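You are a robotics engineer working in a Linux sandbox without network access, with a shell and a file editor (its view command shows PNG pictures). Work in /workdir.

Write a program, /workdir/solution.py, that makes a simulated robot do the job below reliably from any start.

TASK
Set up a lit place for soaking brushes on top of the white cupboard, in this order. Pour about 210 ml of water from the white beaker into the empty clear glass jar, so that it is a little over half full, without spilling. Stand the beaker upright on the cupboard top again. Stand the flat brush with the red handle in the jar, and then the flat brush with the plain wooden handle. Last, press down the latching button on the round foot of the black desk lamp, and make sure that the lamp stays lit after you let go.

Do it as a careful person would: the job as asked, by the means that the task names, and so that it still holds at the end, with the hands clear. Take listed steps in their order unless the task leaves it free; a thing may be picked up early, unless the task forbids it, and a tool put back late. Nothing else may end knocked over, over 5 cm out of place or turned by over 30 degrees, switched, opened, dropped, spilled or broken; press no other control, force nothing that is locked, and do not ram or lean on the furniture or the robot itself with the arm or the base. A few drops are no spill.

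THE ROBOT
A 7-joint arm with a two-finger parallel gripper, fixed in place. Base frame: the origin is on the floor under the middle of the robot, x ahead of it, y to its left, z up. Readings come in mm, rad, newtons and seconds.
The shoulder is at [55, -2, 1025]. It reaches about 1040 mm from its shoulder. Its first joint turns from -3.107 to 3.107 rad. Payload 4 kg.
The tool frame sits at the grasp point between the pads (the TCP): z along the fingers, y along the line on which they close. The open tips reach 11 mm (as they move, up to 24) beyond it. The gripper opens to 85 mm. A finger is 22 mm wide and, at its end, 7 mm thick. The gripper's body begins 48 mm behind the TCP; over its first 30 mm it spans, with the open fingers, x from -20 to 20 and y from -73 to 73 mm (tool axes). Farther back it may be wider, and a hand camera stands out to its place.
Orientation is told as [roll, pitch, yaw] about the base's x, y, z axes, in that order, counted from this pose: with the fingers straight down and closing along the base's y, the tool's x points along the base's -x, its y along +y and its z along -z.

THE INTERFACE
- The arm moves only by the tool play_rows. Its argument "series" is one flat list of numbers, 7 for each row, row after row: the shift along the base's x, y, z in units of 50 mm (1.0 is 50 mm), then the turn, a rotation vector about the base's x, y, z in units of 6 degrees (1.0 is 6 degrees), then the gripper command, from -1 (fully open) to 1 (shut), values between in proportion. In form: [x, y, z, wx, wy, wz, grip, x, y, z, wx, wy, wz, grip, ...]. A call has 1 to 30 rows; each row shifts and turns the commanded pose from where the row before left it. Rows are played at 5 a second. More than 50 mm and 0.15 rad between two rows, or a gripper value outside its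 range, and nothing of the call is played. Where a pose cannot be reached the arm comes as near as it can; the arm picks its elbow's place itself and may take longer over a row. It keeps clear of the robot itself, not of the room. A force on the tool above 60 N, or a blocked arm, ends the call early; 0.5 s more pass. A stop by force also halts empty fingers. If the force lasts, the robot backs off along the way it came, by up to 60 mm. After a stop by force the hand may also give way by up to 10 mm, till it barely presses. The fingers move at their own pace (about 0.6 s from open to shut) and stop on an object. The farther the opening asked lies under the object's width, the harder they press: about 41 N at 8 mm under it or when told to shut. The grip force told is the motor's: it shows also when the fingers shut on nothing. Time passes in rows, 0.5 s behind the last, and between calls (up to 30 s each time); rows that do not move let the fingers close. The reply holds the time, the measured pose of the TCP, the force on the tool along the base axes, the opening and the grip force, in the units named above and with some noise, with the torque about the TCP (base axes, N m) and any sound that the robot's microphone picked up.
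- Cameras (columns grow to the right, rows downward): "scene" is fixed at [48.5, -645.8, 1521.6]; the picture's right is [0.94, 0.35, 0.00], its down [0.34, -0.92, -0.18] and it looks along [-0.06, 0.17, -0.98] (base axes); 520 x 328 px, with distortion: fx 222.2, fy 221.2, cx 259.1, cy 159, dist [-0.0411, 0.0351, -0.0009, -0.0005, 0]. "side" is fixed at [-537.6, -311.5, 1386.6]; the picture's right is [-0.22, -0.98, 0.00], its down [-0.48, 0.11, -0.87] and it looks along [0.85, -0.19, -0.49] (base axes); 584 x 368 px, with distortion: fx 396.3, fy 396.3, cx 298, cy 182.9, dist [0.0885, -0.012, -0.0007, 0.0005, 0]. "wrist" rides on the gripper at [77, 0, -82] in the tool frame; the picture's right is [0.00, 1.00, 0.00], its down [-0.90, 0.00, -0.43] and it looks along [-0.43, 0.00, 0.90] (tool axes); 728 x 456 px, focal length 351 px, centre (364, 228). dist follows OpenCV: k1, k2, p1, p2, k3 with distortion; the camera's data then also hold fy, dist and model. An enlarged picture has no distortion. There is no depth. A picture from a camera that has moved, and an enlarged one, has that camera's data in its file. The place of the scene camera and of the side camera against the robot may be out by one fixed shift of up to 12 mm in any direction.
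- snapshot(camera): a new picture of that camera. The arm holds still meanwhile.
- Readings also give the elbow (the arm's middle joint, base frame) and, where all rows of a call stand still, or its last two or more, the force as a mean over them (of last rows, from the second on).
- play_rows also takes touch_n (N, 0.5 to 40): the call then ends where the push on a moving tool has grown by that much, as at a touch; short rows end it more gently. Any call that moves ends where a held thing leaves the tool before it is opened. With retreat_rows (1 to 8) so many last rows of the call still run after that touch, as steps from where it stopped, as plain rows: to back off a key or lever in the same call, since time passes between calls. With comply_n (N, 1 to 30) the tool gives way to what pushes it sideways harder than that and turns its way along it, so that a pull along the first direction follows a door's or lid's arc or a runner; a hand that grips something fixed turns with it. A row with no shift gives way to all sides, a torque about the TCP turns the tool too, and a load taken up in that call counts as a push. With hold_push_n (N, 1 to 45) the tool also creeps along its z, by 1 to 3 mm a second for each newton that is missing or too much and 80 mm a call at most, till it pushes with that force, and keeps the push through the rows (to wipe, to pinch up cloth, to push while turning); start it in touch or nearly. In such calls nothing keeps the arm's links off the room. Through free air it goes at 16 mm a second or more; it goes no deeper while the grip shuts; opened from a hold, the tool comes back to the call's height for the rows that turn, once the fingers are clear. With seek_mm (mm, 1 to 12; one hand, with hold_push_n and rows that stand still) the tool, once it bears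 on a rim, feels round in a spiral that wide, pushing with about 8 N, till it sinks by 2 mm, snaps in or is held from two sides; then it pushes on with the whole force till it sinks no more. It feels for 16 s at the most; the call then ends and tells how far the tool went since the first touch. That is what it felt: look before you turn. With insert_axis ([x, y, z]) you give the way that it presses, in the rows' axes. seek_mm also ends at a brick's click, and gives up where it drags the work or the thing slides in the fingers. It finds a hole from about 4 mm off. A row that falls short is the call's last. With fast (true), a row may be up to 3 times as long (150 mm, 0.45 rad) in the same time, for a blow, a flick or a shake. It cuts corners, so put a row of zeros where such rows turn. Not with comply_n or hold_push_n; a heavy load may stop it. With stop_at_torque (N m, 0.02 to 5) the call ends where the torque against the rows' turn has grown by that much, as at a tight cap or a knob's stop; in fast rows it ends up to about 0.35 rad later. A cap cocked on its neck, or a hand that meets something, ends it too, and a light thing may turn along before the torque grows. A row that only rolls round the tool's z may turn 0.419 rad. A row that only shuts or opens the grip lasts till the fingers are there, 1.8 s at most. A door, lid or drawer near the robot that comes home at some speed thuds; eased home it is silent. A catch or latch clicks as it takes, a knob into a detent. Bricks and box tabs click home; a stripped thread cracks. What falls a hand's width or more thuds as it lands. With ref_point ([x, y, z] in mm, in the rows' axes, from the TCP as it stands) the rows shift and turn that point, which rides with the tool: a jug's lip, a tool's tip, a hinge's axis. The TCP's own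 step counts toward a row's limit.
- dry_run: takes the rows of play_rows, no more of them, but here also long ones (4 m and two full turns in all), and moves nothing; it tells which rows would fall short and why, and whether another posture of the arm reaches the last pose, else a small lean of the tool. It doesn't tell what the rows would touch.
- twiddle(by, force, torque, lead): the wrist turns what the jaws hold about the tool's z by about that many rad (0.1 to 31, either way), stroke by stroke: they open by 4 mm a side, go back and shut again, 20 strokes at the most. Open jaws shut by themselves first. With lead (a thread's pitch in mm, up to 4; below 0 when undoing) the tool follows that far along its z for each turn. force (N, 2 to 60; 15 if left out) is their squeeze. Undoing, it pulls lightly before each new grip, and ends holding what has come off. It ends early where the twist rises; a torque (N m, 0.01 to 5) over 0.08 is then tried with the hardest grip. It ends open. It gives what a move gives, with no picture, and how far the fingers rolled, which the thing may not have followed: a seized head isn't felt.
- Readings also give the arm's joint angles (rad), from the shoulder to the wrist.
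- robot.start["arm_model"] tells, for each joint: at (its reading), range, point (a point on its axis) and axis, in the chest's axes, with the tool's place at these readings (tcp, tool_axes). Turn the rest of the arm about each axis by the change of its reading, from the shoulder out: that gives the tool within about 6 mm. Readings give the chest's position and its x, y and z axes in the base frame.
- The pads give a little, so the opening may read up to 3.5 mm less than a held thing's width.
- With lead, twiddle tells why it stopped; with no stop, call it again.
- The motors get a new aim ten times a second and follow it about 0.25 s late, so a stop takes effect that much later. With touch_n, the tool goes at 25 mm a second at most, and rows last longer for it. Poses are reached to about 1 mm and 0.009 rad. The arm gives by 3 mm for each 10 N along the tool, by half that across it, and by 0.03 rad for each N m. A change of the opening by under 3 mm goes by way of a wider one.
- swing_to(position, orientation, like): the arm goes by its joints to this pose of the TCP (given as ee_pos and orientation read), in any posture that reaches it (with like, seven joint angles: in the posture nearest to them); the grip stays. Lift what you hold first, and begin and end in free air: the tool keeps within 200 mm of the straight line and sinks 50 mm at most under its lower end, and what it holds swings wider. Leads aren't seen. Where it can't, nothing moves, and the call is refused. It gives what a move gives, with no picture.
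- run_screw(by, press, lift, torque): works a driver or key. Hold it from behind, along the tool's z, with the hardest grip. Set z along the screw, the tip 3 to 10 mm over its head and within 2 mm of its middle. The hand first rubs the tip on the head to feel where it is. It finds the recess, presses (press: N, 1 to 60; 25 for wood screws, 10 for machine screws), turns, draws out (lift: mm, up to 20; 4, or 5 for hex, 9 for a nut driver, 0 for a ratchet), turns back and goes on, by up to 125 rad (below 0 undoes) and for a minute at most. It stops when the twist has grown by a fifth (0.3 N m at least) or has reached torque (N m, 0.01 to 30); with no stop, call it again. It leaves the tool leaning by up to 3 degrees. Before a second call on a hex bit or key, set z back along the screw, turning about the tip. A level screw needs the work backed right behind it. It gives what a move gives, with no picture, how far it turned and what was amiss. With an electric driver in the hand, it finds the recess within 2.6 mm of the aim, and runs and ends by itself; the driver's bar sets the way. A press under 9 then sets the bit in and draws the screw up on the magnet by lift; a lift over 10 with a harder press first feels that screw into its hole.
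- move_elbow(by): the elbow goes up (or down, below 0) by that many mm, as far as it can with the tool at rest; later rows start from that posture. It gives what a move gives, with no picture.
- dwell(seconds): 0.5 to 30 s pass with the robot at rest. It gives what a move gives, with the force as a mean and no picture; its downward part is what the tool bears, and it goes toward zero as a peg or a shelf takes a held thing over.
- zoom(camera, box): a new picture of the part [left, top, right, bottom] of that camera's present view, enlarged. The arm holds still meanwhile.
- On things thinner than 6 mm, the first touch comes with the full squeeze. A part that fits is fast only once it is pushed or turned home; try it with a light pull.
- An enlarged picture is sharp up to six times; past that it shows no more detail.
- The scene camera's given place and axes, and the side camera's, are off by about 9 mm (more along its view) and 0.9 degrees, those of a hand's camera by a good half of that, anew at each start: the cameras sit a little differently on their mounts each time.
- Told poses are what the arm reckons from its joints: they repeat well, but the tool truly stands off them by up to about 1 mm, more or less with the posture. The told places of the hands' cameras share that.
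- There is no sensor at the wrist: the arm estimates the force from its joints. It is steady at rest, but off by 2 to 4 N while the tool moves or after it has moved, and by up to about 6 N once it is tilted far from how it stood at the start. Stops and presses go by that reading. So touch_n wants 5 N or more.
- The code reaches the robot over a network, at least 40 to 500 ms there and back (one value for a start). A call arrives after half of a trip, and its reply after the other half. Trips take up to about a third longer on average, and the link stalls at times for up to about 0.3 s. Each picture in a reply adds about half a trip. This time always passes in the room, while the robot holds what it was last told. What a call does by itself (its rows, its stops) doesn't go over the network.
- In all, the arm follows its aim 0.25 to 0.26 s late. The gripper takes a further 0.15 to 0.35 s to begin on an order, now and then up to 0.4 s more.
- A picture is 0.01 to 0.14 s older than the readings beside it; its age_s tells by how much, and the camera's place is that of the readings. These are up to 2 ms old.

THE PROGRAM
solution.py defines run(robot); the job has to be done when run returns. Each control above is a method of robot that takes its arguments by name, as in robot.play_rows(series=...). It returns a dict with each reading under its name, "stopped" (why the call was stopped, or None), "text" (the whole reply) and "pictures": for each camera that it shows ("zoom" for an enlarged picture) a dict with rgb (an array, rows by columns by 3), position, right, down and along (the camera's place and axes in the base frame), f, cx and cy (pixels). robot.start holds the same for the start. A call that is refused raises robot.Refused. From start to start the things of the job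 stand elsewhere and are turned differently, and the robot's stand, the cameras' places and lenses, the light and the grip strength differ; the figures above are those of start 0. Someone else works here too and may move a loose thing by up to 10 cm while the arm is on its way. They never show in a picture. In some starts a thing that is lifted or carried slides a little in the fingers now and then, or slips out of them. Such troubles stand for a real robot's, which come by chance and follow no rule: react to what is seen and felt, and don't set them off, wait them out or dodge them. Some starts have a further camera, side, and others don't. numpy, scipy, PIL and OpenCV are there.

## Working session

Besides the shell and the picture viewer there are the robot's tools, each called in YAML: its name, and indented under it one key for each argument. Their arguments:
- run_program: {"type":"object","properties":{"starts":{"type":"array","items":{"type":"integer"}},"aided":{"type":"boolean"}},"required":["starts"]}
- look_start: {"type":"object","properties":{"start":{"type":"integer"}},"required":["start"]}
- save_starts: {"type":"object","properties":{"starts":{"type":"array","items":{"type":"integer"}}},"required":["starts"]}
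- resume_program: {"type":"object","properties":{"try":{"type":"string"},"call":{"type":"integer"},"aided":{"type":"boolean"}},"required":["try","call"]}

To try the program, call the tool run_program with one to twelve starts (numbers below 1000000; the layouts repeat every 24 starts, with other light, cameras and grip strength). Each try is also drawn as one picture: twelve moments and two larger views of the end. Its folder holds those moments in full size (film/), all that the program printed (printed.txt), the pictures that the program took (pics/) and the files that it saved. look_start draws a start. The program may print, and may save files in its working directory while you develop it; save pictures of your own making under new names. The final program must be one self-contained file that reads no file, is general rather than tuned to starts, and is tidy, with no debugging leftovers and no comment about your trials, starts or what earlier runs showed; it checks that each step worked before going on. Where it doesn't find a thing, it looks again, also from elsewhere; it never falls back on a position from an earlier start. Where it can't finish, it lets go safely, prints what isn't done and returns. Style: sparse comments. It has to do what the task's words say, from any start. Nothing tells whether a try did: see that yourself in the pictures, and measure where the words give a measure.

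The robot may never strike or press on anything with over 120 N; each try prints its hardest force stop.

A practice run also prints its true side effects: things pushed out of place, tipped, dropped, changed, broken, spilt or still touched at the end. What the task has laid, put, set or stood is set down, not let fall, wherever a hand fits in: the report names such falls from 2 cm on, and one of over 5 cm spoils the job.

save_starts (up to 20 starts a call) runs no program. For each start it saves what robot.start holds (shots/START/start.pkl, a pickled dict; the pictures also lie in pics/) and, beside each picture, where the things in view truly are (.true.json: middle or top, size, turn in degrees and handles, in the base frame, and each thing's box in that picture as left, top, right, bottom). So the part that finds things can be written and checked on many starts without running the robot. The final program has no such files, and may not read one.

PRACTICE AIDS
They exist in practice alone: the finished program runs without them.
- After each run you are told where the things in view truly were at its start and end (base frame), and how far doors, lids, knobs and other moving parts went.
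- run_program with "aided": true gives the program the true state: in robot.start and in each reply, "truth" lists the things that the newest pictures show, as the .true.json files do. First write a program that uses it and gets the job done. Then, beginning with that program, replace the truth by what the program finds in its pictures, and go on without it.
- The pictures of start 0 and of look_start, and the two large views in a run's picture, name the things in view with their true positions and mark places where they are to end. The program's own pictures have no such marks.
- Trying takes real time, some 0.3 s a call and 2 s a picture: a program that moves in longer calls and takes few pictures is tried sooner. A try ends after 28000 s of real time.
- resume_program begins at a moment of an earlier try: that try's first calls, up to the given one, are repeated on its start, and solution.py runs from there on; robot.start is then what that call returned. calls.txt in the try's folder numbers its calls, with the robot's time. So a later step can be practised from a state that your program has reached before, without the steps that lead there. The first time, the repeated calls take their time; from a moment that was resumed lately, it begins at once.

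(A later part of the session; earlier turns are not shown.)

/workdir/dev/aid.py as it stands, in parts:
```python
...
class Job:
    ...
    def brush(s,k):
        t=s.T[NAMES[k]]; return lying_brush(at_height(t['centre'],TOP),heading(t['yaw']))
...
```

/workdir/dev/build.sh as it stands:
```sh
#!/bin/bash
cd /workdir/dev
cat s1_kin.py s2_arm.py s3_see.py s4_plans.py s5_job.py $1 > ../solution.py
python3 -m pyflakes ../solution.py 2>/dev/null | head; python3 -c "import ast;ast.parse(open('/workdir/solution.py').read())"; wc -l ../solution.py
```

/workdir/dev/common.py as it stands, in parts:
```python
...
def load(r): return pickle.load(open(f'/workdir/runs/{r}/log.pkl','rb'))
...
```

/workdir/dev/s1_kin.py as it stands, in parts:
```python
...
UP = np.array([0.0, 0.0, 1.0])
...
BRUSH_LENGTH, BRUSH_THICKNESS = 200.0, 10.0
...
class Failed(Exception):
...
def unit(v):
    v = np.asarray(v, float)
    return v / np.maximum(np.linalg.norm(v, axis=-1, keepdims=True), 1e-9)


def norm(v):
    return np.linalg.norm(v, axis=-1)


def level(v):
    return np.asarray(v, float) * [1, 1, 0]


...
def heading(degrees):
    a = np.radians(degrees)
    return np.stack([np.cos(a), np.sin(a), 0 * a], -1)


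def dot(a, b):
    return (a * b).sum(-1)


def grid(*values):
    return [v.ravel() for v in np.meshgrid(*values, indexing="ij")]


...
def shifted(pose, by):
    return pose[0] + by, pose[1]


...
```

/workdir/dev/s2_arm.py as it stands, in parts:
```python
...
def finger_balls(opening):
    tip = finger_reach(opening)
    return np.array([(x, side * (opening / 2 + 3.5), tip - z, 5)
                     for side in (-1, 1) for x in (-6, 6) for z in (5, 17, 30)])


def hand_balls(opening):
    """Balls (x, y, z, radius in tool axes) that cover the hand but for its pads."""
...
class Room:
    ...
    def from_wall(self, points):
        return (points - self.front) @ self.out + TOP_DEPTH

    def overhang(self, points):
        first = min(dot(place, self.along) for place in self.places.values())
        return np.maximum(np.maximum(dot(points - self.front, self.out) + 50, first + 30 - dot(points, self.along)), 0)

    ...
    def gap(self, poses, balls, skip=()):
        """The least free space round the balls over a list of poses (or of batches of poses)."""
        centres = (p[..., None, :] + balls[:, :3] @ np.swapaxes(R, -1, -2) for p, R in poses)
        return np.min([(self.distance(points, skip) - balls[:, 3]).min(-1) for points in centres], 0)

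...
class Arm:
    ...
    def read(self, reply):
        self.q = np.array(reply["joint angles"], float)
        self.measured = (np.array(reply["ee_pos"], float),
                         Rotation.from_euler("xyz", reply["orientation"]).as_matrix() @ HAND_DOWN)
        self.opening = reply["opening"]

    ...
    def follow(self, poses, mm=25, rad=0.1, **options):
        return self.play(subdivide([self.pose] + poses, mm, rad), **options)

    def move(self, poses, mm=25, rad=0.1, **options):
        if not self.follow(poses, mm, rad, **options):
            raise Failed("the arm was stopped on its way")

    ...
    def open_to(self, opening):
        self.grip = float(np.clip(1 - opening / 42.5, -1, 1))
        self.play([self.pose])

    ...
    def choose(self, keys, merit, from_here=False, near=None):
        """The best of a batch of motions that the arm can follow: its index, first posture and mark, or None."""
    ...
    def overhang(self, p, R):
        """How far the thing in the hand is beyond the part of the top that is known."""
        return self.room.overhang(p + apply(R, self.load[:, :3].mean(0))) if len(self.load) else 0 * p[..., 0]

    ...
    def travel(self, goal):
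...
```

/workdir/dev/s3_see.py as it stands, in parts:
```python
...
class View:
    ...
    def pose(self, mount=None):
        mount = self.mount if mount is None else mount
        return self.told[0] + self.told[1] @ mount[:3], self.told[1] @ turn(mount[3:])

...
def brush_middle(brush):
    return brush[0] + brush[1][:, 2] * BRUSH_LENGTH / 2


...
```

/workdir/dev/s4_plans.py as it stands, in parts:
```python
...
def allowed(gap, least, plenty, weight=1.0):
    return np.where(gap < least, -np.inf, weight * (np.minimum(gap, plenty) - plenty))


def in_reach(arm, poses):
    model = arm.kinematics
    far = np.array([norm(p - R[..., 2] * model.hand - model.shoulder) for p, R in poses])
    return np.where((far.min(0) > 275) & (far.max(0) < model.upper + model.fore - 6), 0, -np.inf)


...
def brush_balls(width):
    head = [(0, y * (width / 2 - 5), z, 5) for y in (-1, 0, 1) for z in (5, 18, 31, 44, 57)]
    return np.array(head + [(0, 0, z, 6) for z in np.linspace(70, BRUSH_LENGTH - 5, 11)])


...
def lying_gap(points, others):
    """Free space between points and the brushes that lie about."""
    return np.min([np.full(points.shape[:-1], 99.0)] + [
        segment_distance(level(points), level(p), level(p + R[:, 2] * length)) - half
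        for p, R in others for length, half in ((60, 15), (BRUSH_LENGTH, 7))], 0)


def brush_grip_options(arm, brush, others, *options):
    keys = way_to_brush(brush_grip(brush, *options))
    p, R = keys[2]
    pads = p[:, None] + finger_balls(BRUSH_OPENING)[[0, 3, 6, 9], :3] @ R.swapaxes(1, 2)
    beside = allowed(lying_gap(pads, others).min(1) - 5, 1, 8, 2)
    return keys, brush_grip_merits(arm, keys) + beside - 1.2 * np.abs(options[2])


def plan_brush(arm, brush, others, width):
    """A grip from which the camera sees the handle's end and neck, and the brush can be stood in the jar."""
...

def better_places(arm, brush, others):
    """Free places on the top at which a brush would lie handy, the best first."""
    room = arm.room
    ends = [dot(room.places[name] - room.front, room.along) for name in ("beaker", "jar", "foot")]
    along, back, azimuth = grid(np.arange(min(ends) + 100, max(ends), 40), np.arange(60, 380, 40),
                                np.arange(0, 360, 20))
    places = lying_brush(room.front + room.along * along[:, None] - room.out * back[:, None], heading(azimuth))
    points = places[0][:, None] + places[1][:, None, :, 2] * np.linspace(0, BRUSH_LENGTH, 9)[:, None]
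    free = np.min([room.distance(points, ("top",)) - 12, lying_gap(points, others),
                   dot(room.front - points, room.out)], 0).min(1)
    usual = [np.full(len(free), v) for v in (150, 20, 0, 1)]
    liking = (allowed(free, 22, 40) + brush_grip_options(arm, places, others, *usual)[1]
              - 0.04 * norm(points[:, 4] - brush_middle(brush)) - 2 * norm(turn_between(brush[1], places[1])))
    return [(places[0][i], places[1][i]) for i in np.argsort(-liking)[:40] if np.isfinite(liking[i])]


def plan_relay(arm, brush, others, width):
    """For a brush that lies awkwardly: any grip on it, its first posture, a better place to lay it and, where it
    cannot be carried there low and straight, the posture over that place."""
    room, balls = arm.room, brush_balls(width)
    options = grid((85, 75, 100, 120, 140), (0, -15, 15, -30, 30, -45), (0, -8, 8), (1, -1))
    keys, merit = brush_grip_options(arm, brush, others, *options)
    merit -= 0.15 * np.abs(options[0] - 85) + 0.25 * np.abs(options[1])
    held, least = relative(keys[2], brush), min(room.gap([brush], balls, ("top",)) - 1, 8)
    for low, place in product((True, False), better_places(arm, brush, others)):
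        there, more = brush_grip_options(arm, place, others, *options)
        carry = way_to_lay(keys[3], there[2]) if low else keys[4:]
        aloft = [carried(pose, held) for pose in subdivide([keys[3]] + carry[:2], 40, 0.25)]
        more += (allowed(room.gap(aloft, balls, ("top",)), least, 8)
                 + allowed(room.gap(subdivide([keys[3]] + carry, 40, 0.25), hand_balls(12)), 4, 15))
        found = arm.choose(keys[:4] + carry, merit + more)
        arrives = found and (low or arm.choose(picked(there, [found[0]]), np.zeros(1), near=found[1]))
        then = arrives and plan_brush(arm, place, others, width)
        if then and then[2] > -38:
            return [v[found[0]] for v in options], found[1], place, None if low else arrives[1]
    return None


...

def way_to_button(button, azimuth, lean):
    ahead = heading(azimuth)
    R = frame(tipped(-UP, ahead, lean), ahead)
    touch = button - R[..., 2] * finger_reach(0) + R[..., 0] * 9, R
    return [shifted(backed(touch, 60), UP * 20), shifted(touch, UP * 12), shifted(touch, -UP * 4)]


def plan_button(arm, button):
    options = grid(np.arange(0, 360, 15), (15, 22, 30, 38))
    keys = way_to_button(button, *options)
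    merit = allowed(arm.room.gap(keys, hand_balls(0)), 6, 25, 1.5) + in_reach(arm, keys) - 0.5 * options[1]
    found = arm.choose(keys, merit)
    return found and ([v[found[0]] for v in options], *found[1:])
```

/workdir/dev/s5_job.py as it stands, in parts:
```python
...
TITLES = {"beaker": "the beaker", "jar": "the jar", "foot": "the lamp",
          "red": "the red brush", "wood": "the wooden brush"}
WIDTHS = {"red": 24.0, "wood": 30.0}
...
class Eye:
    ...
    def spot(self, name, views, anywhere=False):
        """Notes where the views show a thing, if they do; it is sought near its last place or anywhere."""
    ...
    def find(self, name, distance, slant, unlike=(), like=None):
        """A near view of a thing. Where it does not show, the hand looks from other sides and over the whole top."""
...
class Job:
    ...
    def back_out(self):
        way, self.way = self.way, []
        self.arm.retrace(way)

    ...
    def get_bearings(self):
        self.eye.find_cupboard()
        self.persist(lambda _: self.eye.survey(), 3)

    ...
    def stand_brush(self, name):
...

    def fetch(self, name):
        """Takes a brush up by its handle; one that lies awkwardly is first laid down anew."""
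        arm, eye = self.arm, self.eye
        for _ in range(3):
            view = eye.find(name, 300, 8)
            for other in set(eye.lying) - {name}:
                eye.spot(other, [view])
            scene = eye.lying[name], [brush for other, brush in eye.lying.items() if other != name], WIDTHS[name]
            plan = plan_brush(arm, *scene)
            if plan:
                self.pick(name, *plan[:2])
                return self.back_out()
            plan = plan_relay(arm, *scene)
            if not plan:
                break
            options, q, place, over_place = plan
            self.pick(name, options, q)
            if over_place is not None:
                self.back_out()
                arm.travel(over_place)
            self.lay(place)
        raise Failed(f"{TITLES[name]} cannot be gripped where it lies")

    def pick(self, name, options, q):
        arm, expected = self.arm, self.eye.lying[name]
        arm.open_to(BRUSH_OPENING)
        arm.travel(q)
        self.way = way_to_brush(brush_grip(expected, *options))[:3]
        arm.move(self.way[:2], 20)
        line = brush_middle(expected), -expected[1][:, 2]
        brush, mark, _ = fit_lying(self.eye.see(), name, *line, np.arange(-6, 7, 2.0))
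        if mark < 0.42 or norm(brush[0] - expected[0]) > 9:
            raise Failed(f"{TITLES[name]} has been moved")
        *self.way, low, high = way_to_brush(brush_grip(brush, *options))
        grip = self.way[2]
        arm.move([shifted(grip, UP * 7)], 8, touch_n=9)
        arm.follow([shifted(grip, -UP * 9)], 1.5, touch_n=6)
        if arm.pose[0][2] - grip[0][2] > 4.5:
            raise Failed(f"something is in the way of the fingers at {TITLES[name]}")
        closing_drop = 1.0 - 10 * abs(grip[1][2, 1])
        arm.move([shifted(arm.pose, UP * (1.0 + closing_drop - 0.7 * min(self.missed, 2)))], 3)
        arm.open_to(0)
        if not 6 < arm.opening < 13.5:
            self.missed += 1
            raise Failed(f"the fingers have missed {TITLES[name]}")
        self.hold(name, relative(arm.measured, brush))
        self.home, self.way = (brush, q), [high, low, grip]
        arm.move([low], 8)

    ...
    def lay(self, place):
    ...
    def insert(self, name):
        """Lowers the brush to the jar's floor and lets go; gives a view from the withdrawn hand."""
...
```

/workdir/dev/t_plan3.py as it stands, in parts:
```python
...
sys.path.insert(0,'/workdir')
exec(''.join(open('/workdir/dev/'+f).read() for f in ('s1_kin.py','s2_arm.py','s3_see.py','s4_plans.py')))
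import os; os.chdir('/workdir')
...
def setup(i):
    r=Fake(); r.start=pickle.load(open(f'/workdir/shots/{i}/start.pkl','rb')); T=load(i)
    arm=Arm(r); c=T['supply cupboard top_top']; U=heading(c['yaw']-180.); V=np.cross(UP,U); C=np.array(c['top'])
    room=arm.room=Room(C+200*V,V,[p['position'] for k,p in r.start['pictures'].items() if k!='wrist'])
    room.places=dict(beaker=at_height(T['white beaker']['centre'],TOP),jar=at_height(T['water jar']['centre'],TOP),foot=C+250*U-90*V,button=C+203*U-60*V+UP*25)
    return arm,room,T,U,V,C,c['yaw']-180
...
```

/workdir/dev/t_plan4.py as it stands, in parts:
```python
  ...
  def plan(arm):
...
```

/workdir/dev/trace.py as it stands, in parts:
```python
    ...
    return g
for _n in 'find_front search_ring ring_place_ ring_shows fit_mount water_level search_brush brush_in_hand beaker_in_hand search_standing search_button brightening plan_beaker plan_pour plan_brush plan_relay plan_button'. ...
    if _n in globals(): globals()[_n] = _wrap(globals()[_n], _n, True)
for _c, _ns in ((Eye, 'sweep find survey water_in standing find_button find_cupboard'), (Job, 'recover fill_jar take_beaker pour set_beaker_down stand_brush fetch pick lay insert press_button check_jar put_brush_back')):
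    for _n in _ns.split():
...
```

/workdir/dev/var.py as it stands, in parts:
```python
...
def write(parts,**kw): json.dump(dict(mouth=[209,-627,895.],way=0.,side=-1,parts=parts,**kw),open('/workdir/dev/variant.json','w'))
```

```bash
cd /workdir/dev; python3 - <<'E'
s=open('s4_plans.py').read()
s=s.replace("way_to_button(button, azimuth, lean):","way_to_press(point, azimuth, lean):").replace("touch = button - R","touch = point - R").replace("way_to_button(","way_to_press(")
s=s.replace('''def better_places(arm''','''def any_grip():
    return grid((85, 75, 100, 120, 140), (0, -15, 15, -30, 30, -45), (0, -8, 8), (1, -1))


def better_places(arm''')
s=s.replace('''    room, balls = arm.room, brush_balls(width)
    options = grid((85, 75, 100, 120, 140), (0, -15, 15, -30, 30, -45), (0, -8, 8), (1, -1))
''','''    room, balls, options = arm.room, brush_balls(width), any_grip()
''')
s=s.replace('''def plan_button(''','''def plan_drag(arm, brush, others, width):
    """For a brush that no grip reaches: a press on it with shut fingertips, and the pull that draws it clear."""
    room, balls = arm.room, brush_balls(width)

    def free(pose):
        points = pose[0] + balls[:, :3] @ pose[1].T
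        return np.array([room.gap([pose], balls, ("top",)), lying_gap(points, others).min() - 5,
                         dot(room.front - brush_middle(pose), room.out) - 30])

    def gain(pull):
        if any((free(shifted(brush, pull * part)) < np.minimum(free(brush) - 3, 4)).any() for part in (0.3, 0.6, 1)):
            return -np.inf
        merits = brush_grip_options(arm, shifted(brush, pull), others, *any_grip())[1]
        return np.maximum(merits, -40).mean() + 0.2 * min(free(shifted(brush, pull))[0], 60)

    pulls = heading(np.arange(0, 360, 15)) * 70
    gains = np.array([gain(pull) for pull in pulls])
    index, at, *options = grid(np.argsort(-gains)[:8], (80, 45, 120, 160), np.arange(0, 360, 20), (15, 30, 45))
    options.insert(0, brush[0] + brush[1][:, 2] * at[:, None] + UP * BRUSH_THICKNESS / 2)
    keys = way_to_press(*options)
    keys += [shifted(key, pulls[index]) for key in keys[::-2]]
    merit = (gains[index] + allowed(room.gap(keys, hand_balls(0)), 4, 15) + in_reach(arm, keys)
             + allowed(room.gap(keys, finger_balls(0), ("top",)), 3, 8) - 0.1 * np.abs(at - 80) - 0.1 * options[2])
    found = arm.choose(keys, merit)
    return found and ([v[found[0]] for v in options], found[1], pulls[index[found[0]]])


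def plan_button(''')
open('s4_plans.py','w').write(s)
s=open('s5_job.py').read()
s=s.replace("way_to_button(","way_to_press(")
a=s.index("    def fetch(self"); b=s.index("    def pick(self")
s=s[:a]+'''    def fetch(self, name):
        """Takes a brush up by its handle; one that lies awkwardly is first laid down anew or drawn clear."""
        arm, eye = self.arm, self.eye
        for _ in range(5):
            view = eye.find(name, 300, 8)
            for other in set(eye.lying) - {name}:
                eye.spot(other, [view])
            scene = eye.lying[name], [brush for other, brush in eye.lying.items() if other != name], WIDTHS[name]
            if plan := plan_brush(arm, *scene):
                self.pick(name, *plan[:2])
                return self.back_out()
            if plan := plan_relay(arm, *scene):
                self.relay(name, *plan)
            elif plan := plan_drag(arm, *scene):
                self.drag(name, *plan)
            else:
                break
        raise Failed(f"{TITLES[name]} cannot be gripped where it lies")

    def relay(self, name, options, q, place, over_place):
        self.pick(name, options, q)
        if over_place is not None:
            self.back_out()
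            self.arm.travel(over_place)
        self.lay(place)

    def drag(self, name, options, q, pull):
        arm = self.arm
        arm.open_to(0)
        arm.travel(q)
        hover, near, pressed = self.way = way_to_press(*options)
        arm.move([hover, near], 8, touch_n=9)
        arm.follow([shifted(pressed, -UP * 2)], 1.5, touch_n=6)
        start = arm.pose[0]
        arm.follow([shifted(arm.pose, pull)], 5, touch_n=20)
        drawn = level(arm.pose[0] - start)
        self.eye.lying[name] = shifted(self.eye.lying[name], drawn)
        self.way = [shifted(pose, drawn) for pose in self.way]
        self.back_out()

'''+s[b:]
open('s5_job.py','w').write(s)
E
cat > t_bad2.py <<'E'
import sys
exec(open('/workdir/dev/t_plan3.py').read().split("if __name__")[0])
for kind in sys.argv[1]:
  for k,(i,b,others,w,standing) in enumerate(pickle.load(open(f'/workdir/dev/bad{kind}.pkl','rb'))):
    arm,room,T,U,V,C,y0=setup(i); room.places.pop('button'); room.standing=standing; arm.q=np.array([-1.2,.2,0,1.7,0,1.,0])
    t=time.time(); out=[]
    for _ in range(5):
        if plan_brush(arm,b,others,w): out.append('GRIP'); break
        p=plan_relay(arm,b,others,w)
        if p: out.append('RELAY' if p[3] is None else 'SWING'); break
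        p=plan_drag(arm,b,others,w)
        if not p: out.append('none'); break
        out.append('drag(at %.0f az %d lean %d pull %d,%d)'%(norm(level(p[0][0]-b[0])),(p[0][1]-y0)%360,p[0][2],p[2]@U,p[2]@V)); b=shifted(b,p[2])
    print(kind,k,i,*out,'%.0fs'%(time.time()-t),flush=True)
E
python3 t_bad2.py ACB; python3 --version
```

```text
A 0 0 drag(at 80 az 320 lean 30 pull -70,0) RELAY 3s
A 1 0 drag(at 80 az 340 lean 15 pull -60,34) RELAY 3s
A 2 1 drag(at 80 az 355 lean 30 pull -60,35) GRIP 3s
A 3 4 drag(at 80 az 260 lean 45 pull 49,49) RELAY 3s
A 4 4 drag(at 80 az 280 lean 45 pull -49,49) GRIP 3s
A 5 5 drag(at 80 az 315 lean 45 pull -34,60) RELAY 3s
A 6 11 drag(at 80 az 320 lean 30 pull -34,60) GRIP 3s
A 7 14 drag(at 80 az 315 lean 45 pull 0,70) GRIP 3s
A 8 15 drag(at 80 az 315 lean 45 pull -34,60) RELAY 3s
C 0 0 drag(at 80 az 340 lean 15 pull -49,49) RELAY 3s
C 1 0 drag(at 80 az 320 lean 15 pull -60,34) RELAY 3s
C 2 8 drag(at 45 az 320 lean 45 pull -70,0) drag(at 45 az 300 lean 45 pull -70,0) drag(at 80 az 300 lean 45 pull -34,60) SWING 9s
C 3 10 drag(at 45 az 255 lean 15 pull 60,34) GRIP 2s
C 4 10 drag(at 80 az 195 lean 45 pull 49,49) RELAY 3s
C 5 12 drag(at 80 az 240 lean 30 pull 0,70) GRIP 2s
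C 6 18 drag(at 80 az 255 lean 45 pull 35,60) RELAY 3s
C 7 22 drag(at 45 az 235 lean 15 pull 49,49) RELAY 3s
B 0 2 SWING 2s
B 1 4 drag(at 80 az 280 lean 45 pull -49,49) SWING 4s
B 2 4 drag(at 45 az 320 lean 45 pull -70,0) drag(at 80 az 320 lean 45 pull -67,18) drag(at 80 az 280 lean 45 pull -34,60) GRIP 6s
B 3 4 drag(at 80 az 0 lean 45 pull -67,18) SWING 4s
B 4 4 SWING 2s
B 5 5 drag(at 160 az 295 lean 45 pull -70,0) drag(at 80 az 315 lean 45 pull -60,35) SWING 6s
B 6 5 drag(at 160 az 295 lean 15 pull -60,-34) SWING 4s
B 7 5 drag(at 160 az 215 lean 45 pull -70,0) drag(at 45 az 315 lean 45 pull -70,0) drag(at 80 az 295 lean 45 pull -70,0) drag(at 80 az 295 lean 45 pull -49,49) SWING 11s
B 8 7 SWING 2s
B 9 8 SWING 2s
B 10 8 none 3s
B 11 10 SWING 2s
B 12 11 drag(at 80 az 320 lean 45 pull -70,0) drag(at 80 az 300 lean 45 pull -49,49) SWING 7s
B 13 12 drag(at 45 az 240 lean 45 pull 18,67) RELAY 3s
B 14 13 SWING 2s
B 15 13 drag(at 80 az 315 lean 30 pull -70,0) SWING 5s
B 16 13 drag(at 45 az 195 lean 15 pull 70,0) RELAY 3s
B 17 13 drag(at 45 az 335 lean 45 pull -49,49) SWING 4s
B 18 14 drag(at 45 az 275 lean 15 pull -60,35) GRIP 3s
B 19 14 drag(at 160 az 335 lean 15 pull -60,35) SWING 5s
B 20 16 SWING 2s
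B 21 17 drag(at 45 az 275 lean 15 pull 49,49) RELAY 3s
B 22 19 SWING 2s
B 23 21 drag(at 80 az 295 lean 15 pull -67,-18) RELAY 4s
B 24 21 drag(at 45 az 315 lean 45 pull -70,0) drag(at 80 az 315 lean 45 pull -60,35) SWING 7s
B 25 21 SWING 2s
B 26 23 drag(at 45 az 295 lean 45 pull -70,0) SWING 4s
Python 3.13.15
```

```bash
cd /workdir/dev; python3 - <<'E'
s=open('s4_plans.py').read()
s=s.replace("""                         dot(room.front - brush_middle(pose), room.out) - 30])""","""                         30 - room.overhang(brush_middle(pose))])""")
open('s4_plans.py','w').write(s)
s=open('trace.py').read()
s=s.replace("plan_relay plan_button","plan_relay plan_drag plan_button").replace("fetch pick lay","fetch drag pick lay")
open('trace.py','w').write(s)
E
cat > x_drag.py <<'E'


def run(robot):
    job = Job(robot); job.get_bearings(); arm, room, eye = job.arm, job.room, job.eye
    eye.find("wood", 300, 8); b = eye.lying["wood"]
    along_wall = abs(dot(b[1][:, 2], room.along)) > 0.8 and room.from_wall(brush_middle(b)) < 140
    name = "wood"
    for n in range(3):
        eye.find(name, 300, 8); b = eye.lying[name]
        if along_wall:
            pull = -room.out * (min(room.from_wall(b[0]) - 15, room.from_wall(b[0] + b[1][:, 2] * 200) - 5) - 4)
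        else:
            line = b[0] + b[1][:, 2] * 100; pull = level(room.places["jar"] - line)
            pull = unit(pull) * min(max(room.gap([b], brush_balls(30), ("top",)) - 3, 0), 90)
        if norm(pull) < 12: break
        at, *options = grid((80, 45, 120), np.arange(0, 360, 20), (15, 30, 45))
        options.insert(0, b[0] + b[1][:, 2] * at[:, None] + UP * 5)
        keys = way_to_press(*options); keys += [shifted(k, pull) for k in keys[::-2]]
        merit = allowed(room.gap(keys, hand_balls(0)), 4, 15) + in_reach(arm, keys) + allowed(room.gap(keys, finger_balls(0), ("top",)), 2, 8) - 0.1 * np.abs(at - 80) - 0.1 * options[2]
        f = arm.choose(keys, merit)
        if not f: print("no push"); break
        job.drag(name, [v[f[0]] for v in options], f[1], pull); print("pushed", pull.round())
    eye.find(name, 300, 8); b = eye.lying[name]; print("from wall", room.from_wall(brush_middle(b)), "gap", room.gap([b], brush_balls(30), ("top",)))
    job.stand_brush(name)
    print("stands")
E
./build.sh "x_drag.py trace.py"
```

```text
1908 ../solution.py
```

run_program:
  starts: [172,173,182,178]
  aided: true

```text
start 172: the program ran to its end; ended at 175 s after 84 calls; force stops 0; side effects: none; picture: runs/035_start172/film.png
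truly, at the start (base frame, mm): white beaker middle [67.0, -451.0, 860.0], turned 47.0 degrees; water jar middle [145.0, -621.0, 847.0], turned 152.0 degrees; supply cupboard top top [400.0, -498.0, 800.0], turned 180.0 degrees; red flat brush middle [471.0, -467.0, 805.0], turned 109.0 degrees; water jar top [145.0, -621.0, 805.0], turned 152.0 degrees; wooden paste brush middle [366.0, -640.0, 805.0], turned 10.0 degrees; desk lamp switch middle [603.0, -558.0, 822.0], slid to -0.0 (shut 0.0, open 2.0); paint rag middle [275.0, -434.0, 801.0], its own corners [[171.0, -332.0, 801.0], [170.0, -527.0, 801.0], [366.0, -529.0, 802.0], [368.0, -335.0, 802.0]], 100% lying open
truly, at the end (base frame, mm): white beaker middle [67.0, -451.0, 860.0], turned 47.0 degrees; water jar middle [145.0, -621.0, 847.0], turned 152.0 degrees; supply cupboard top top [400.0, -498.0, 800.0], turned 180.0 degrees; red flat brush middle [471.0, -467.0, 805.0], turned 109.0 degrees; water jar top [145.0, -621.0, 805.0], turned 152.0 degrees; wooden paste brush middle [121.0, -620.0, 887.0], turned 0.0 degrees; desk lamp switch middle [603.0, -558.0, 822.0], slid to -0.0 (shut 0.0, open 2.0); paint rag middle [275.0, -434.0, 801.0], its own corners [[171.0, -332.0, 801.0], [170.0, -527.0, 801.0], [366.0, -529.0, 802.0], [368.0, -335.0, 802.0]], 100% lying open; desk lamp middle [650.0, -486.0, 1028.0], turned 180.0 degrees
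truly, parts that move: desk lamp switch slides from 0 (shut) to 2 (open) mm: -0 at the start, -0 to -0 on the way, -0 at the end; right supply cupboard door turns from 0 (shut) to 108 (open) degrees: 0 at the start, 0 to 0 on the way, 0 at the end
pushed [  0. -33.  -0.]
pushed [  0. -32.  -0.]
pushed [  0. -32.  -0.]
from wall 57.36634037806505 gap 34.96519581242461
stands

start 173: the program ran to its end; ended at 141 s after 70 calls; force stops 0; side effects: none; picture: runs/035_start173/film.png
truly, at the start (base frame, mm): white beaker middle [265.0, -460.0, 860.0], turned -1.0 degrees; water jar middle [424.0, -561.0, 847.0], turned 127.0 degrees; supply cupboard top top [564.0, -281.0, 800.0], turned -135.0 degrees; red flat brush middle [654.0, -180.0, 805.0], turned 137.0 degrees; water jar top [424.0, -561.0, 805.0], turned 127.0 degrees; wooden paste brush middle [651.0, -368.0, 805.0], turned -109.0 degrees; desk lamp switch middle [750.0, -180.0, 822.0], slid to -0.0 (shut 0.0, open 2.0); paint rag middle [431.0, -325.0, 801.0], its own corners [[285.0, -326.0, 801.0], [422.0, -464.0, 801.0], [563.0, -327.0, 802.0], [427.0, -189.0, 802.0]], 100% lying open; desk lamp middle [732.0, -96.0, 1028.0], turned -135.0 degrees
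truly, at the end (base frame, mm): white beaker middle [265.0, -460.0, 860.0], turned -1.0 degrees; water jar middle [423.0, -561.0, 847.0], turned 127.0 degrees; supply cupboard top top [564.0, -281.0, 800.0], turned -135.0 degrees; red flat brush middle [654.0, -180.0, 805.0], turned 137.0 degrees; water jar top [423.0, -561.0, 805.0], turned 127.0 degrees; wooden paste brush middle [449.0, -553.0, 890.0], turned -165.0 degrees; desk lamp switch middle [750.0, -180.0, 822.0], slid to -0.0 (shut 0.0, open 2.0); paint rag middle [431.0, -325.0, 801.0], its own corners [[285.0, -326.0, 801.0], [422.0, -464.0, 801.0], [563.0, -327.0, 802.0], [427.0, -189.0, 802.0]], 100% lying open
truly, parts that move: desk lamp switch slides from 0 (shut) to 2 (open) mm: -0 at the start, -0 to -0 on the way, -0 at the end; right supply cupboard door turns from 0 (shut) to 108 (open) degrees: 0 at the start, 0 to 0 on the way, 0 at the end
pushed [ 9. -9. -0.]
pushed [ 9. -9. -0.]
pushed [ 11. -11.  -0.]
from wall 76.8367851379449 gap 20.775459108244775
stands

start 182: the program ran to its end; ended at 222 s after 105 calls; force stops 0; side effects: none; picture: runs/035_start182/film.png
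truly, at the start (base frame, mm): white beaker middle [209.0, -363.0, 860.0], turned -65.0 degrees; water jar middle [342.0, -556.0, 847.0], turned -12.0 degrees; supply cupboard top top [529.0, -246.0, 800.0], turned -135.0 degrees; red flat brush middle [584.0, -191.0, 805.0], turned -31.0 degrees; water jar top [342.0, -556.0, 805.0], turned -12.0 degrees; wooden paste brush middle [616.0, -364.0, 805.0], turned 43.0 degrees; desk lamp switch middle [715.0, -144.0, 822.0], slid to -0.0 (shut 0.0, open 2.0); paint rag middle [396.0, -289.0, 801.0], its own corners [[250.0, -290.0, 801.0], [387.0, -429.0, 801.0], [528.0, -292.0, 802.0], [392.0, -153.0, 802.0]], 100% lying open
truly, at the end (base frame, mm): white beaker middle [209.0, -363.0, 860.0], turned -65.0 degrees; water jar middle [342.0, -556.0, 847.0], turned -12.0 degrees; supply cupboard top top [529.0, -246.0, 800.0], turned -135.0 degrees; red flat brush middle [584.0, -191.0, 805.0], turned -31.0 degrees; water jar top [342.0, -556.0, 805.0], turned -12.0 degrees; wooden paste brush middle [324.0, -571.0, 887.0], turned 44.0 degrees; paint rag middle [396.0, -289.0, 801.0], its own corners [[250.0, -290.0, 801.0], [387.0, -429.0, 801.0], [528.0, -292.0, 802.0], [392.0, -153.0, 802.0]], 100% lying open
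truly, parts that move: desk lamp switch slides from 0 (shut) to 2 (open) mm: -0 at the start, -0 to -0 on the way, -0 at the end; right supply cupboard door turns from 0 (shut) to 108 (open) degrees: 0 at the start, 0 to 0 on the way, 0 at the end
pushed [ 23. -23.  -0.]
pushed [ 21. -21.  -0.]
pushed [ 20. -20.  -0.]
from wall 51.166006368746594 gap 31.568243109916978
stands

start 178: the program ran to its end; ended at 178 s after 91 calls; force stops 0; side effects: none; picture: runs/035_start178/film.png
truly, at the start (base frame, mm): white beaker middle [200.0, -355.0, 860.0], turned 154.0 degrees; water jar middle [386.0, -509.0, 847.0], turned -103.0 degrees; supply cupboard top top [494.0, -211.0, 800.0], turned -135.0 degrees; red flat brush middle [567.0, -106.0, 805.0], turned -53.0 degrees; water jar top [386.0, -509.0, 805.0], turned -103.0 degrees; wooden paste brush middle [519.0, -265.0, 805.0], turned 107.0 degrees; desk lamp switch middle [680.0, -109.0, 822.0], slid to -0.0 (shut 0.0, open 2.0)
truly, at the end (base frame, mm): white beaker middle [200.0, -355.0, 860.0], turned 154.0 degrees; water jar middle [387.0, -509.0, 847.0], turned -103.0 degrees; supply cupboard top top [494.0, -211.0, 800.0], turned -135.0 degrees; red flat brush middle [567.0, -106.0, 805.0], turned -53.0 degrees; water jar top [387.0, -509.0, 805.0], turned -103.0 degrees; wooden paste brush middle [365.0, -519.0, 887.0], turned 19.0 degrees; paint rag middle [360.0, -254.0, 801.0], its own corners [[214.0, -255.0, 801.0], [351.0, -394.0, 801.0], [492.0, -256.0, 802.0], [356.0, -118.0, 802.0]], 100% lying open; desk lamp middle [662.0, -25.0, 1028.0], turned -135.0 degrees
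truly, parts that move: desk lamp switch slides from 0 (shut) to 2 (open) mm: -0 at the start, -0 to -0 on the way, -0 at the end; right supply cupboard door turns from 0 (shut) to 108 (open) degrees: 0 at the start, 0 to 0 on the way, 0 at the end; left supply cupboard door turns from 0 (shut) to 108 (open) degrees: 0 at the start, 0 to 0 on the way, 0 at the end
pushed [-24. -45.  -0.]
pushed [-25. -45.  -0.]
pushed [-24. -45.  -0.]
from wall 143.74165683815232 gap 53.90229049167374
stands
```

```bash
cd /workdir/runs; grep -E "drag|play_rows|TRUTH|spot wood" 035_start182/out.txt | cut -c1-150 | head -50; grep -E "drag|play_rows|TRUTH|spot wood" 035_start178/out.txt | cut -c1-150 | head -14
```

```text
   27  spot wood True [ 616.04 -362.85  805.  ] err [0.  1.2]
   32  spot wood True [ 616.1 -362.6  805. ] err [0.1 1.4]
   33  spot wood True [ 615.74 -362.96  805.  ] err [-0.3  1. ]
   33 > drag wood ([ 630.53 -349.49  810.  ],320,45) [-0.8   0.64 -0.5   1.97 -1.08 -0.48  1.02] [ 22.6
   35  play_rows call 19 at [ 538.5 -333.6  999.5] F [-1.3, -0.6, 2.2] op 0.0 
   44  play_rows call 22 at [ 622.4 -342.4  844.8] F [-1.4, -0.6, 2.3] op 0.0 
   47  play_rows call 23 at [ 622.4 -342.8  833.6] F [-0.4, 0.0, 3.0] op 0.0 stopped in row 12: the force on the tool changed by as much as was asked;
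   49  play_rows call 24 at [ 645.  -364.9  832.9] F [-0.4, -0.6, 2.2] op 0.0 
   57  spot wood True [ 618.04 -364.11  805.  ] err [0.  1.9]
   57 > drag wood ([ 632.84 -350.67  810.  ],320,45) [-0.8   0.65 -0.5   1.96 -1.09 -0.48  1.03] [ 20.8
   58  play_rows call 29 at [ 556.6 -372.3  999.5] F [-0.6, -1.3, 1.8] op 0.0 
   68  play_rows call 32 at [ 624.9 -343.4  845.4] F [-1.1, -1.3, 2.3] op 0.0 
   71  play_rows call 33 at [ 624.8 -343.7  833.7] F [-0.8, 0.0, 3.4] op 0.0 stopped in row 12: the force on the tool changed by as much as was asked;
   72  play_rows call 34 at [ 645.7 -364.4  833.3] F [-2.1, 0.2, 2.6] op 0.0 
   80  spot wood True [ 618.9  -365.11  805.  ] err [-0.1  0.9]
   80 > drag wood ([ 633.68 -351.64  810.  ],320,45) [-0.8   0.65 -0.5   1.96 -1.09 -0.48  1.04] [ 20.0
   81  play_rows call 39 at [ 557.3 -371.   999.5] F [-1.6, -1.1, 1.4] op 0.0 
   91  play_rows call 42 at [ 625.1 -344.4  845.3] F [-1.7, -0.4, 3.1] op 0.0 
   94  play_rows call 43 at [ 625.5 -344.7  833.8] F [-0.5, -0.5, 3.7] op 0.0 stopped in row 12: the force on the tool changed by as much as was asked
   96  play_rows call 44 at [ 644.7 -364.3  833.1] F [-1.6, -0.2, 2.8] op 0.0 
  104  spot wood True [ 619.27 -365.8   805.  ] err [0.3 1.2]
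  105    spot wood True [ 619.11 -365.97  805.  ] err [0.1 1. ]
  105   = plan_drag ([ 693.13 -298.73  805 -> (([ 633.91 -352.52  810.  ],20,45),[-0.95  0.81  0.    1.45 -1.01  0.93  1.96],[-70.   0.   0.]) 
  105   > drag wood ([ 633.91 -352.52  810.  ],20,45) [-0.95  0.81  0.    1.45 -1.01  0.93  1.96] [-70.  
  108    play_rows call 51 at [ 534.1 -366.2  998.5] F [-0.3, 0.2, 2.2] op 0.0 
  116    play_rows call 53 at [ 624.3 -356.2  845.5] F [-1.4, -1.9, 1.3] op 0.0 
  118    play_rows call 54 at [ 623.8 -356.8  834.1] F [-1.0, -1.6, 3.4] op 0.0 stopped in row 12: the force on the tool changed by as much as was ask
  122    play_rows call 55 at [ 553.3 -356.4  833.5] F [-0.7, -0.6, 2.0] op 0.0 
  128    spot wood True [ 618.14 -365.22  805.  ] err [0.1 1.8]
  129    spot wood True [ 617.65 -365.4   805.  ] err [-0.3  1.6]
  129   = plan_drag ([ 691.49 -297.96  805 -> (([ 632.42 -351.91  810.  ],20,45),[-0.95  0.81  0.    1.46 -1.01  0.93  1.97],[-70.   0.   0.]) 
  129   > drag wood ([ 632.42 -351.91  810.  ],20,45) [-0.95  0.81  0.    1.46 -1.01  0.93  1.97] [-70.  
  132    play_rows call 61 at [ 532.8 -365.5  998.1] F [-0.9, -1.5, 0.8] op 0.0 
  140    play_rows call 63 at [ 622.3 -355.4  845. ] F [-0.6, -1.5, 1.1] op 0.0 
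  143    play_rows call 64 at [ 623.2 -355.9  834. ] F [-1.6, -2.4, 3.6] op 0.0 stopped in row 12: the force on the tool changed by as much as was ask
  146    play_rows call 65 at [ 551.8 -355.9  834.1] F [0.0, -1.8, 1.5] op 0.0 
  152    spot wood True [ 616.63 -365.34  805.  ] err [-0.4  1.7]
  153    spot wood True [ 616.65 -365.79  805.  ] err [-0.4  1.2]
  153   = plan_drag ([ 690.72 -298.61  805 -> (([ 631.46 -352.35  810.  ],0,30),[-0.75  0.67  0.    1.51 -0.6   0.65  1.17],[-70.   0.   0.]) 
  153   > drag wood ([ 631.46 -352.35  810.  ],0,30) [-0.75  0.67  0.    1.51 -0.6   0.65  1.17] [-70.   
  157    play_rows call 71 at [ 531.4 -365.5  998. ] F [-1.7, -0.7, 1.7] op 0.0 
  162    play_rows call 73 at [ 627.1 -352.1  846.9] F [-1.9, -1.3, 1.5] op 0.0 
  165    play_rows call 74 at [ 627.4 -352.6  835.3] F [-1.5, -1.2, 3.6] op 0.0 stopped in row 12: the force on the tool changed by as much as was ask
  168    play_rows call 75 at [ 557.  -351.8  835.1] F [0.0, -1.8, 2.3] op 0.0 
  174    spot wood True [ 615.38 -365.61  805.  ] err [-0.6  1.4]
  176    spot wood True [ 615.65 -365.13  805.  ] err [-0.3  1.9]
  177    play_rows call 81 at [ 537.5 -337.1  999. ] F [-1.4, -0.1, 1.5] op 30.0 
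  188    play_rows call 86 at [ 563.1 -408.7  836.3] F [-0.9, -1.4, 2.5] op 30.0 
  190    play_rows call 87 at [ 563.1 -408.9  828.2] F [-1.4, -1.2, 2.1] op 30.0 stopped in row 10: the force on the tool changed by as much as was as
  191    play_rows call 88 at [ 563.3 -409.   828.3] F [-0.9, -1.5, 1.6] op 30.0 
   28  spot wood True [ 519.39 -264.57  805.  ] err [0.4 0.4]
   32  spot wood True [ 519.51 -264.65  805.  ] err [0.5 0.3]
   34  spot wood True [ 519.37 -264.92  805.  ] err [0.4 0.1]
   34 > drag wood ([ 513.51 -245.8   810.  ],340,15) [-0.53  0.43  0.    1.8  -0.08  0.65  0.24] [-24.4
   37  play_rows call 19 at [ 455.4 -260.5 1006.2] F [1.1, -0.1, -0.5] op 0.0 
   42  play_rows call 21 at [ 515.5 -246.3  847.4] F [0.7, -0.4, 0.3] op 0.0 
   46  play_rows call 22 at [ 515.9 -246.4  835.2] F [0.3, 0.7, -0.3] op 0.0 stopped in row 12: the force on the tool changed by as much as was asked;
   48  play_rows call 23 at [ 491.6 -292.2  835.4] F [-0.4, -0.7, -0.6] op 0.0 
   52  spot wood True [ 518.89 -264.61  805.  ] err [-0.1  1.4]
   54  spot wood True [ 519.05 -264.81  805.  ] err [0.1 1.2]
   54 > drag wood ([ 513.22 -245.68  810.  ],340,15) [-0.53  0.43  0.    1.8  -0.08  0.65  0.24] [-24.5
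   56  play_rows call 29 at [ 444.3 -249.3 1001.9] F [-0.4, -0.4, -1.3] op 0.0 
   62  play_rows call 31 at [ 514.9 -246.8  847.8] F [1.5, 0.1, 0.0] op 0.0 
   65  play_rows call 32 at [ 516.2 -246.2  835.4] F [0.1, 1.3, -1.0] op 0.0 stopped in row 12: the force on the tool changed by as much as was asked;
```

```bash
cd /workdir/dev; python3 - <<'E'
s=open('s5_job.py').read()
s=s.replace("""        arm.follow([shifted(pressed, -UP * 2)], 1.5, touch_n=6)
        start = arm.pose[0]
""","""        arm.follow([pressed], 1.5, touch_n=6)
        arm.move([shifted(arm.pose, -UP * 2.5)], 1.5)
        start = arm.pose[0]
""")
open('s5_job.py','w').write(s)
E
./build.sh "x_drag.py trace.py"
```

```text
1909 ../solution.py
```

run_program:
  starts: [182,178]
  aided: true

```text
start 182: the program ran to its end; ended at 338 s after 157 calls; force stops 0; side effects: none; picture: runs/036_start182/film.png
truly, at the start (base frame, mm): white beaker middle [209.0, -363.0, 860.0], turned -65.0 degrees; water jar middle [342.0, -556.0, 847.0], turned -12.0 degrees; supply cupboard top top [529.0, -246.0, 800.0], turned -135.0 degrees; red flat brush middle [584.0, -191.0, 805.0], turned -31.0 degrees; water jar top [342.0, -556.0, 805.0], turned -12.0 degrees; wooden paste brush middle [616.0, -364.0, 805.0], turned 43.0 degrees; desk lamp switch middle [715.0, -144.0, 822.0], slid to -0.0 (shut 0.0, open 2.0); paint rag middle [396.0, -289.0, 801.0], its own corners [[250.0, -290.0, 801.0], [387.0, -429.0, 801.0], [528.0, -292.0, 802.0], [392.0, -153.0, 802.0]], 100% lying open
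truly, at the end (base frame, mm): white beaker middle [209.0, -363.0, 860.0], turned -65.0 degrees; water jar middle [342.0, -556.0, 847.0], turned -12.0 degrees; supply cupboard top top [529.0, -246.0, 800.0], turned -135.0 degrees; red flat brush middle [584.0, -191.0, 805.0], turned -31.0 degrees; water jar top [342.0, -556.0, 805.0], turned -12.0 degrees; wooden paste brush middle [323.0, -571.0, 887.0], turned 45.0 degrees; paint rag middle [396.0, -289.0, 801.0], its own corners [[250.0, -290.0, 801.0], [387.0, -429.0, 801.0], [528.0, -292.0, 802.0], [392.0, -153.0, 802.0]], 100% lying open
truly, parts that move: desk lamp switch slides from 0 (shut) to 2 (open) mm: -0 at the start, -0 to -0 on the way, -0 at the end; right supply cupboard door turns from 0 (shut) to 108 (open) degrees: 0 at the start, 0 to 0 on the way, 0 at the end
pushed [ 23. -23.  -0.]
pushed [ 17. -17.  -0.]
pushed [ 13. -13.  -0.]
from wall 35.63270756149876 gap 15.042407642122384
Trying again: the wooden brush cannot be gripped where it lies.
stands

start 178: the program ran to its end; ended at 183 s after 94 calls; force stops 0; side effects: none; picture: runs/036_start178/film.png
truly, at the start (base frame, mm): white beaker middle [200.0, -355.0, 860.0], turned 154.0 degrees; water jar middle [386.0, -509.0, 847.0], turned -103.0 degrees; supply cupboard top top [494.0, -211.0, 800.0], turned -135.0 degrees; red flat brush middle [567.0, -106.0, 805.0], turned -53.0 degrees; water jar top [386.0, -509.0, 805.0], turned -103.0 degrees; wooden paste brush middle [519.0, -265.0, 805.0], turned 107.0 degrees; desk lamp switch middle [680.0, -109.0, 822.0], slid to -0.0 (shut 0.0, open 2.0)
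truly, at the end (base frame, mm): white beaker middle [200.0, -355.0, 860.0], turned 154.0 degrees; water jar middle [387.0, -509.0, 847.0], turned -104.0 degrees; supply cupboard top top [494.0, -211.0, 800.0], turned -135.0 degrees; red flat brush middle [567.0, -106.0, 805.0], turned -53.0 degrees; water jar top [387.0, -509.0, 805.0], turned -104.0 degrees; wooden paste brush middle [365.0, -519.0, 887.0], turned 20.0 degrees; paint rag middle [360.0, -254.0, 801.0], its own corners [[214.0, -255.0, 801.0], [351.0, -394.0, 801.0], [492.0, -256.0, 802.0], [356.0, -118.0, 802.0]], 100% lying open; desk lamp middle [662.0, -25.0, 1028.0], turned -135.0 degrees
truly, parts that move: desk lamp switch slides from 0 (shut) to 2 (open) mm: -0 at the start, -0 to -0 on the way, -0 at the end; right supply cupboard door turns from 0 (shut) to 108 (open) degrees: 0 at the start, 0 to 0 on the way, 0 at the end; left supply cupboard door turns from 0 (shut) to 108 (open) degrees: 0 at the start, 0 to 0 on the way, 0 at the end
pushed [-24. -45.  -0.]
pushed [-24. -45.  -0.]
pushed [-24. -44.  -0.]
from wall 141.69279663655817 gap 51.7142115958419
stands
```

```bash
cd /workdir/runs; for r in 036_start182 036_start178; do grep -E "drag|play_rows|TRUTH" $r/out.txt | cut -c1-130 | head -30; done
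```

```text
   33 > drag wood ([ 630.47 -349.65  810.  ],320,45) [-0.8   0.64 -0.5   1.97 -1.08 -0.48  1.02] [ 22.7
   36  play_rows call 19 at [ 538.2 -333.7  999.3] F [-1.6, -0.3, 2.0] op 0.0 
   45  play_rows call 22 at [ 621.5 -342.1  845.1] F [-1.4, -1.2, 3.5] op 0.0 
   48  play_rows call 23 at [ 622.5 -342.9  833.5] F [-0.3, -0.1, 2.6] op 0.0 stopped in row 11: the force on the tool changed by 
   51  play_rows call 25 at [ 644.3 -365.2  830.8] F [-1.8, -0.3, 3.3] op 0.0 
   59  TRUTH wooden paste brush [616.0, -364.0, 805.0] -> [622.0, -369.0, 805.0] 42.0 3
   59 > drag wood ([ 636.96 -354.17  810.  ],320,45) [-0.8   0.66 -0.5   1.95 -1.1  -0.48  1.06] [ 17.1
   60  play_rows call 30 at [ 556.9 -372.1  998.9] F [-0.5, -0.3, 1.7] op 0.0 
   69  play_rows call 33 at [ 629.1 -346.7  845.2] F [-0.8, 0.6, 2.4] op 0.0 
   72  play_rows call 34 at [ 629.  -346.7  833.4] F [-1.7, -0.1, 3.2] op 0.0 stopped in row 11: the force on the tool changed by 
   75  play_rows call 36 at [ 645.5 -363.5  830.4] F [-1.8, -0.7, 3.0] op 0.0 
   83  TRUTH wooden paste brush [622.0, -369.0, 805.0] -> [627.0, -374.0, 805.0] 42.0 3
   83 > drag wood ([ 641.49 -358.66  810.  ],320,45) [-0.8   0.66 -0.5   1.93 -1.12 -0.47  1.08] [ 12.5
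   84  play_rows call 41 at [ 557.8 -370.4  998.9] F [-1.2, 0.3, 1.9] op 0.0 
   94  play_rows call 44 at [ 633.4 -351.5  844.8] F [-0.8, 0.4, 3.0] op 0.0 
   96  play_rows call 45 at [ 633.6 -351.2  833.5] F [-1.2, -0.5, 2.8] op 0.0 stopped in row 11: the force on the tool changed by 
   99  play_rows call 47 at [ 645.1 -363.5  830.5] F [-2.3, -0.3, 2.4] op 0.0 
  108   = plan_drag ([ 705.14 -309.59  805 -> (([ 645.45 -362.86  810.  ],0,45),[-0.86  0.69  0.    1.72 -1.33  0.58  1.98],[-67.6
  108   > drag wood ([ 645.45 -362.86  810.  ],0,45) [-0.86  0.69  0.    1.72 -1.33  0.58  1.98] [-67.61 
  111    play_rows call 54 at [ 549.3 -362.2  999.6] F [-0.8, -0.9, 1.3] op 0.0 
  119    play_rows call 56 at [ 634.8 -363.   845.3] F [-0.9, -0.6, 3.3] op 0.0 
  122    play_rows call 57 at [ 635.  -363.   834.3] F [-0.3, -1.3, 3.8] op 0.0 stopped in row 11: the force on the tool changed b
  126    play_rows call 59 at [ 566.6 -344.5  831.4] F [0.5, -2.6, 1.5] op 0.0 
  134   = plan_drag ([ 701.16 -308.19  805 -> (([ 641.65 -361.66  810.  ],0,45),[-0.87  0.69  0.    1.73 -1.34  0.59  1.99],[-67.6
  134   > drag wood ([ 641.65 -361.66  810.  ],0,45) [-0.87  0.69  0.    1.73 -1.34  0.59  1.99] [-67.61 
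  137    play_rows call 65 at [ 541.1 -374.2  998.3] F [-1.2, -0.8, 0.5] op 0.0 
  145    play_rows call 67 at [ 630.9 -361.6  845.4] F [-1.2, -0.9, 2.5] op 0.0 
  148    play_rows call 68 at [ 631.6 -361.7  834. ] F [-0.2, -1.3, 3.0] op 0.0 stopped in row 11: the force on the tool changed b
  153    play_rows call 70 at [ 563.3 -344.3  831.4] F [0.5, -1.6, 2.3] op 0.0 
  160   = plan_drag ([ 698.17 -307.42  805 -> (([ 638.57 -360.78  810.  ],0,45),[-0.87  0.68  0.    1.74 -1.35  0.59  2.  ],[-67.6
   34 > drag wood ([ 513.51 -245.87  810.  ],340,15) [-0.53  0.43  0.    1.8  -0.08  0.65  0.24] [-24.3
   36  play_rows call 19 at [ 455.5 -260.5 1006.7] F [0.3, 0.0, -1.0] op 0.0 
   42  play_rows call 21 at [ 515.6 -247.   847.8] F [0.1, 0.3, 0.3] op 0.0 
   45  play_rows call 22 at [ 515.8 -246.5  835.3] F [0.2, 1.7, 0.1] op 0.0 stopped in row 11: the force on the tool changed by as
   49  play_rows call 24 at [ 491.2 -292.1  832. ] F [1.3, -0.3, -2.1] op 0.0 
   55 > drag wood ([ 513.22 -246.37  810.  ],340,15) [-0.53  0.43  0.    1.8  -0.08  0.65  0.24] [-24.3
   57  play_rows call 30 at [ 444.8 -250.2 1002.4] F [-1.1, -0.1, -0.8] op 0.0 
   62  play_rows call 32 at [ 514.7 -247.   847.3] F [-0.6, 1.1, -1.0] op 0.0 
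   66  play_rows call 33 at [ 515.8 -247.5  835.4] F [-0.2, 0.1, 0.0] op 0.0 stopped in row 11: the force on the tool changed by a
   70  play_rows call 35 at [ 490.7 -292.1  832.6] F [0.1, 0.7, -1.1] op 0.0 
   76 > drag wood ([ 511.54 -249.58  810.  ],340,15) [-0.54  0.43  0.    1.8  -0.08  0.65  0.25] [-23.7
   78  play_rows call 41 at [ 442.4 -253.6 1002.4] F [0.6, -0.2, 0.9] op 0.0 
   83  play_rows call 43 at [ 513.7 -250.7  847.7] F [1.1, -0.9, -0.6] op 0.0 
   86  play_rows call 44 at [ 514.5 -250.3  835.3] F [1.2, -0.3, -0.7] op 0.0 stopped in row 11: the force on the tool changed by 
   90  play_rows call 46 at [ 489.7 -294.8  832.9] F [0.7, -0.4, -1.2] op 0.0 
  100    play_rows call 54 at [ 442.3 -256.6 1002.4] F [0.3, 0.5, -1.6] op 30.0 
  109    play_rows call 58 at [ 511.8 -257.7  832.7] F [-0.7, 0.0, -0.7] op 30.0 
  112    play_rows call 59 at [ 512.6 -258.1  824.6] F [-0.1, 0.3, 1.4] op 30.0 stopped in row 10: the force on the tool changed b
  113    play_rows call 60 at [ 512.7 -257.9  826.4] F [-0.1, 1.5, -0.8] op 30.0 
  114    play_rows call 61 at [ 512.7 -258.   826.2] F [-0.2, 0.7, -0.2] op 9.6 
  121    play_rows call 64 at [ 507.3 -274.   832.9] F [0.8, 0.7, -2.4] op 9.6 
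  123    play_rows call 65 at [ 507.1 -274.5  826.1] F [-0.5, 0.1, 3.7] op 9.6 
  125    play_rows call 66 at [ 507.1 -274.6  824. ] F [0.6, 0.4, -1.2] op 30.0 
  131    TRUTH wooden paste brush [517.0, -271.0, 805.0] -> [500.0, -287.0, 805.0] 60.0 3
  133    play_rows call 70 at [ 499.8 -237.4 1010.4] F [0.4, 0.3, -1.5] op 30.0 
  140    play_rows call 74 at [ 470.6 -337.3  834.8] F [1.3, -1.1, 0.1] op 30.0 
  143    play_rows call 75 at [ 470.7 -337.8  825.9] F [1.0, 0.4, -0.9] op 30.0 stopped in row 11: the force on the tool changed b
  144    play_rows call 76 at [ 470.9 -337.4  828.1] F [1.4, 0.7, -1.0] op 30.0 
  146    play_rows call 77 at [ 470.9 -337.4  828. ] F [1.7, 0.9, -1.1] op 9.6 
  156    TRUTH wooden paste brush [500.0, -287.0, 805.0] -> [457.0, -386.0, 1006.0] 60.0 52
```

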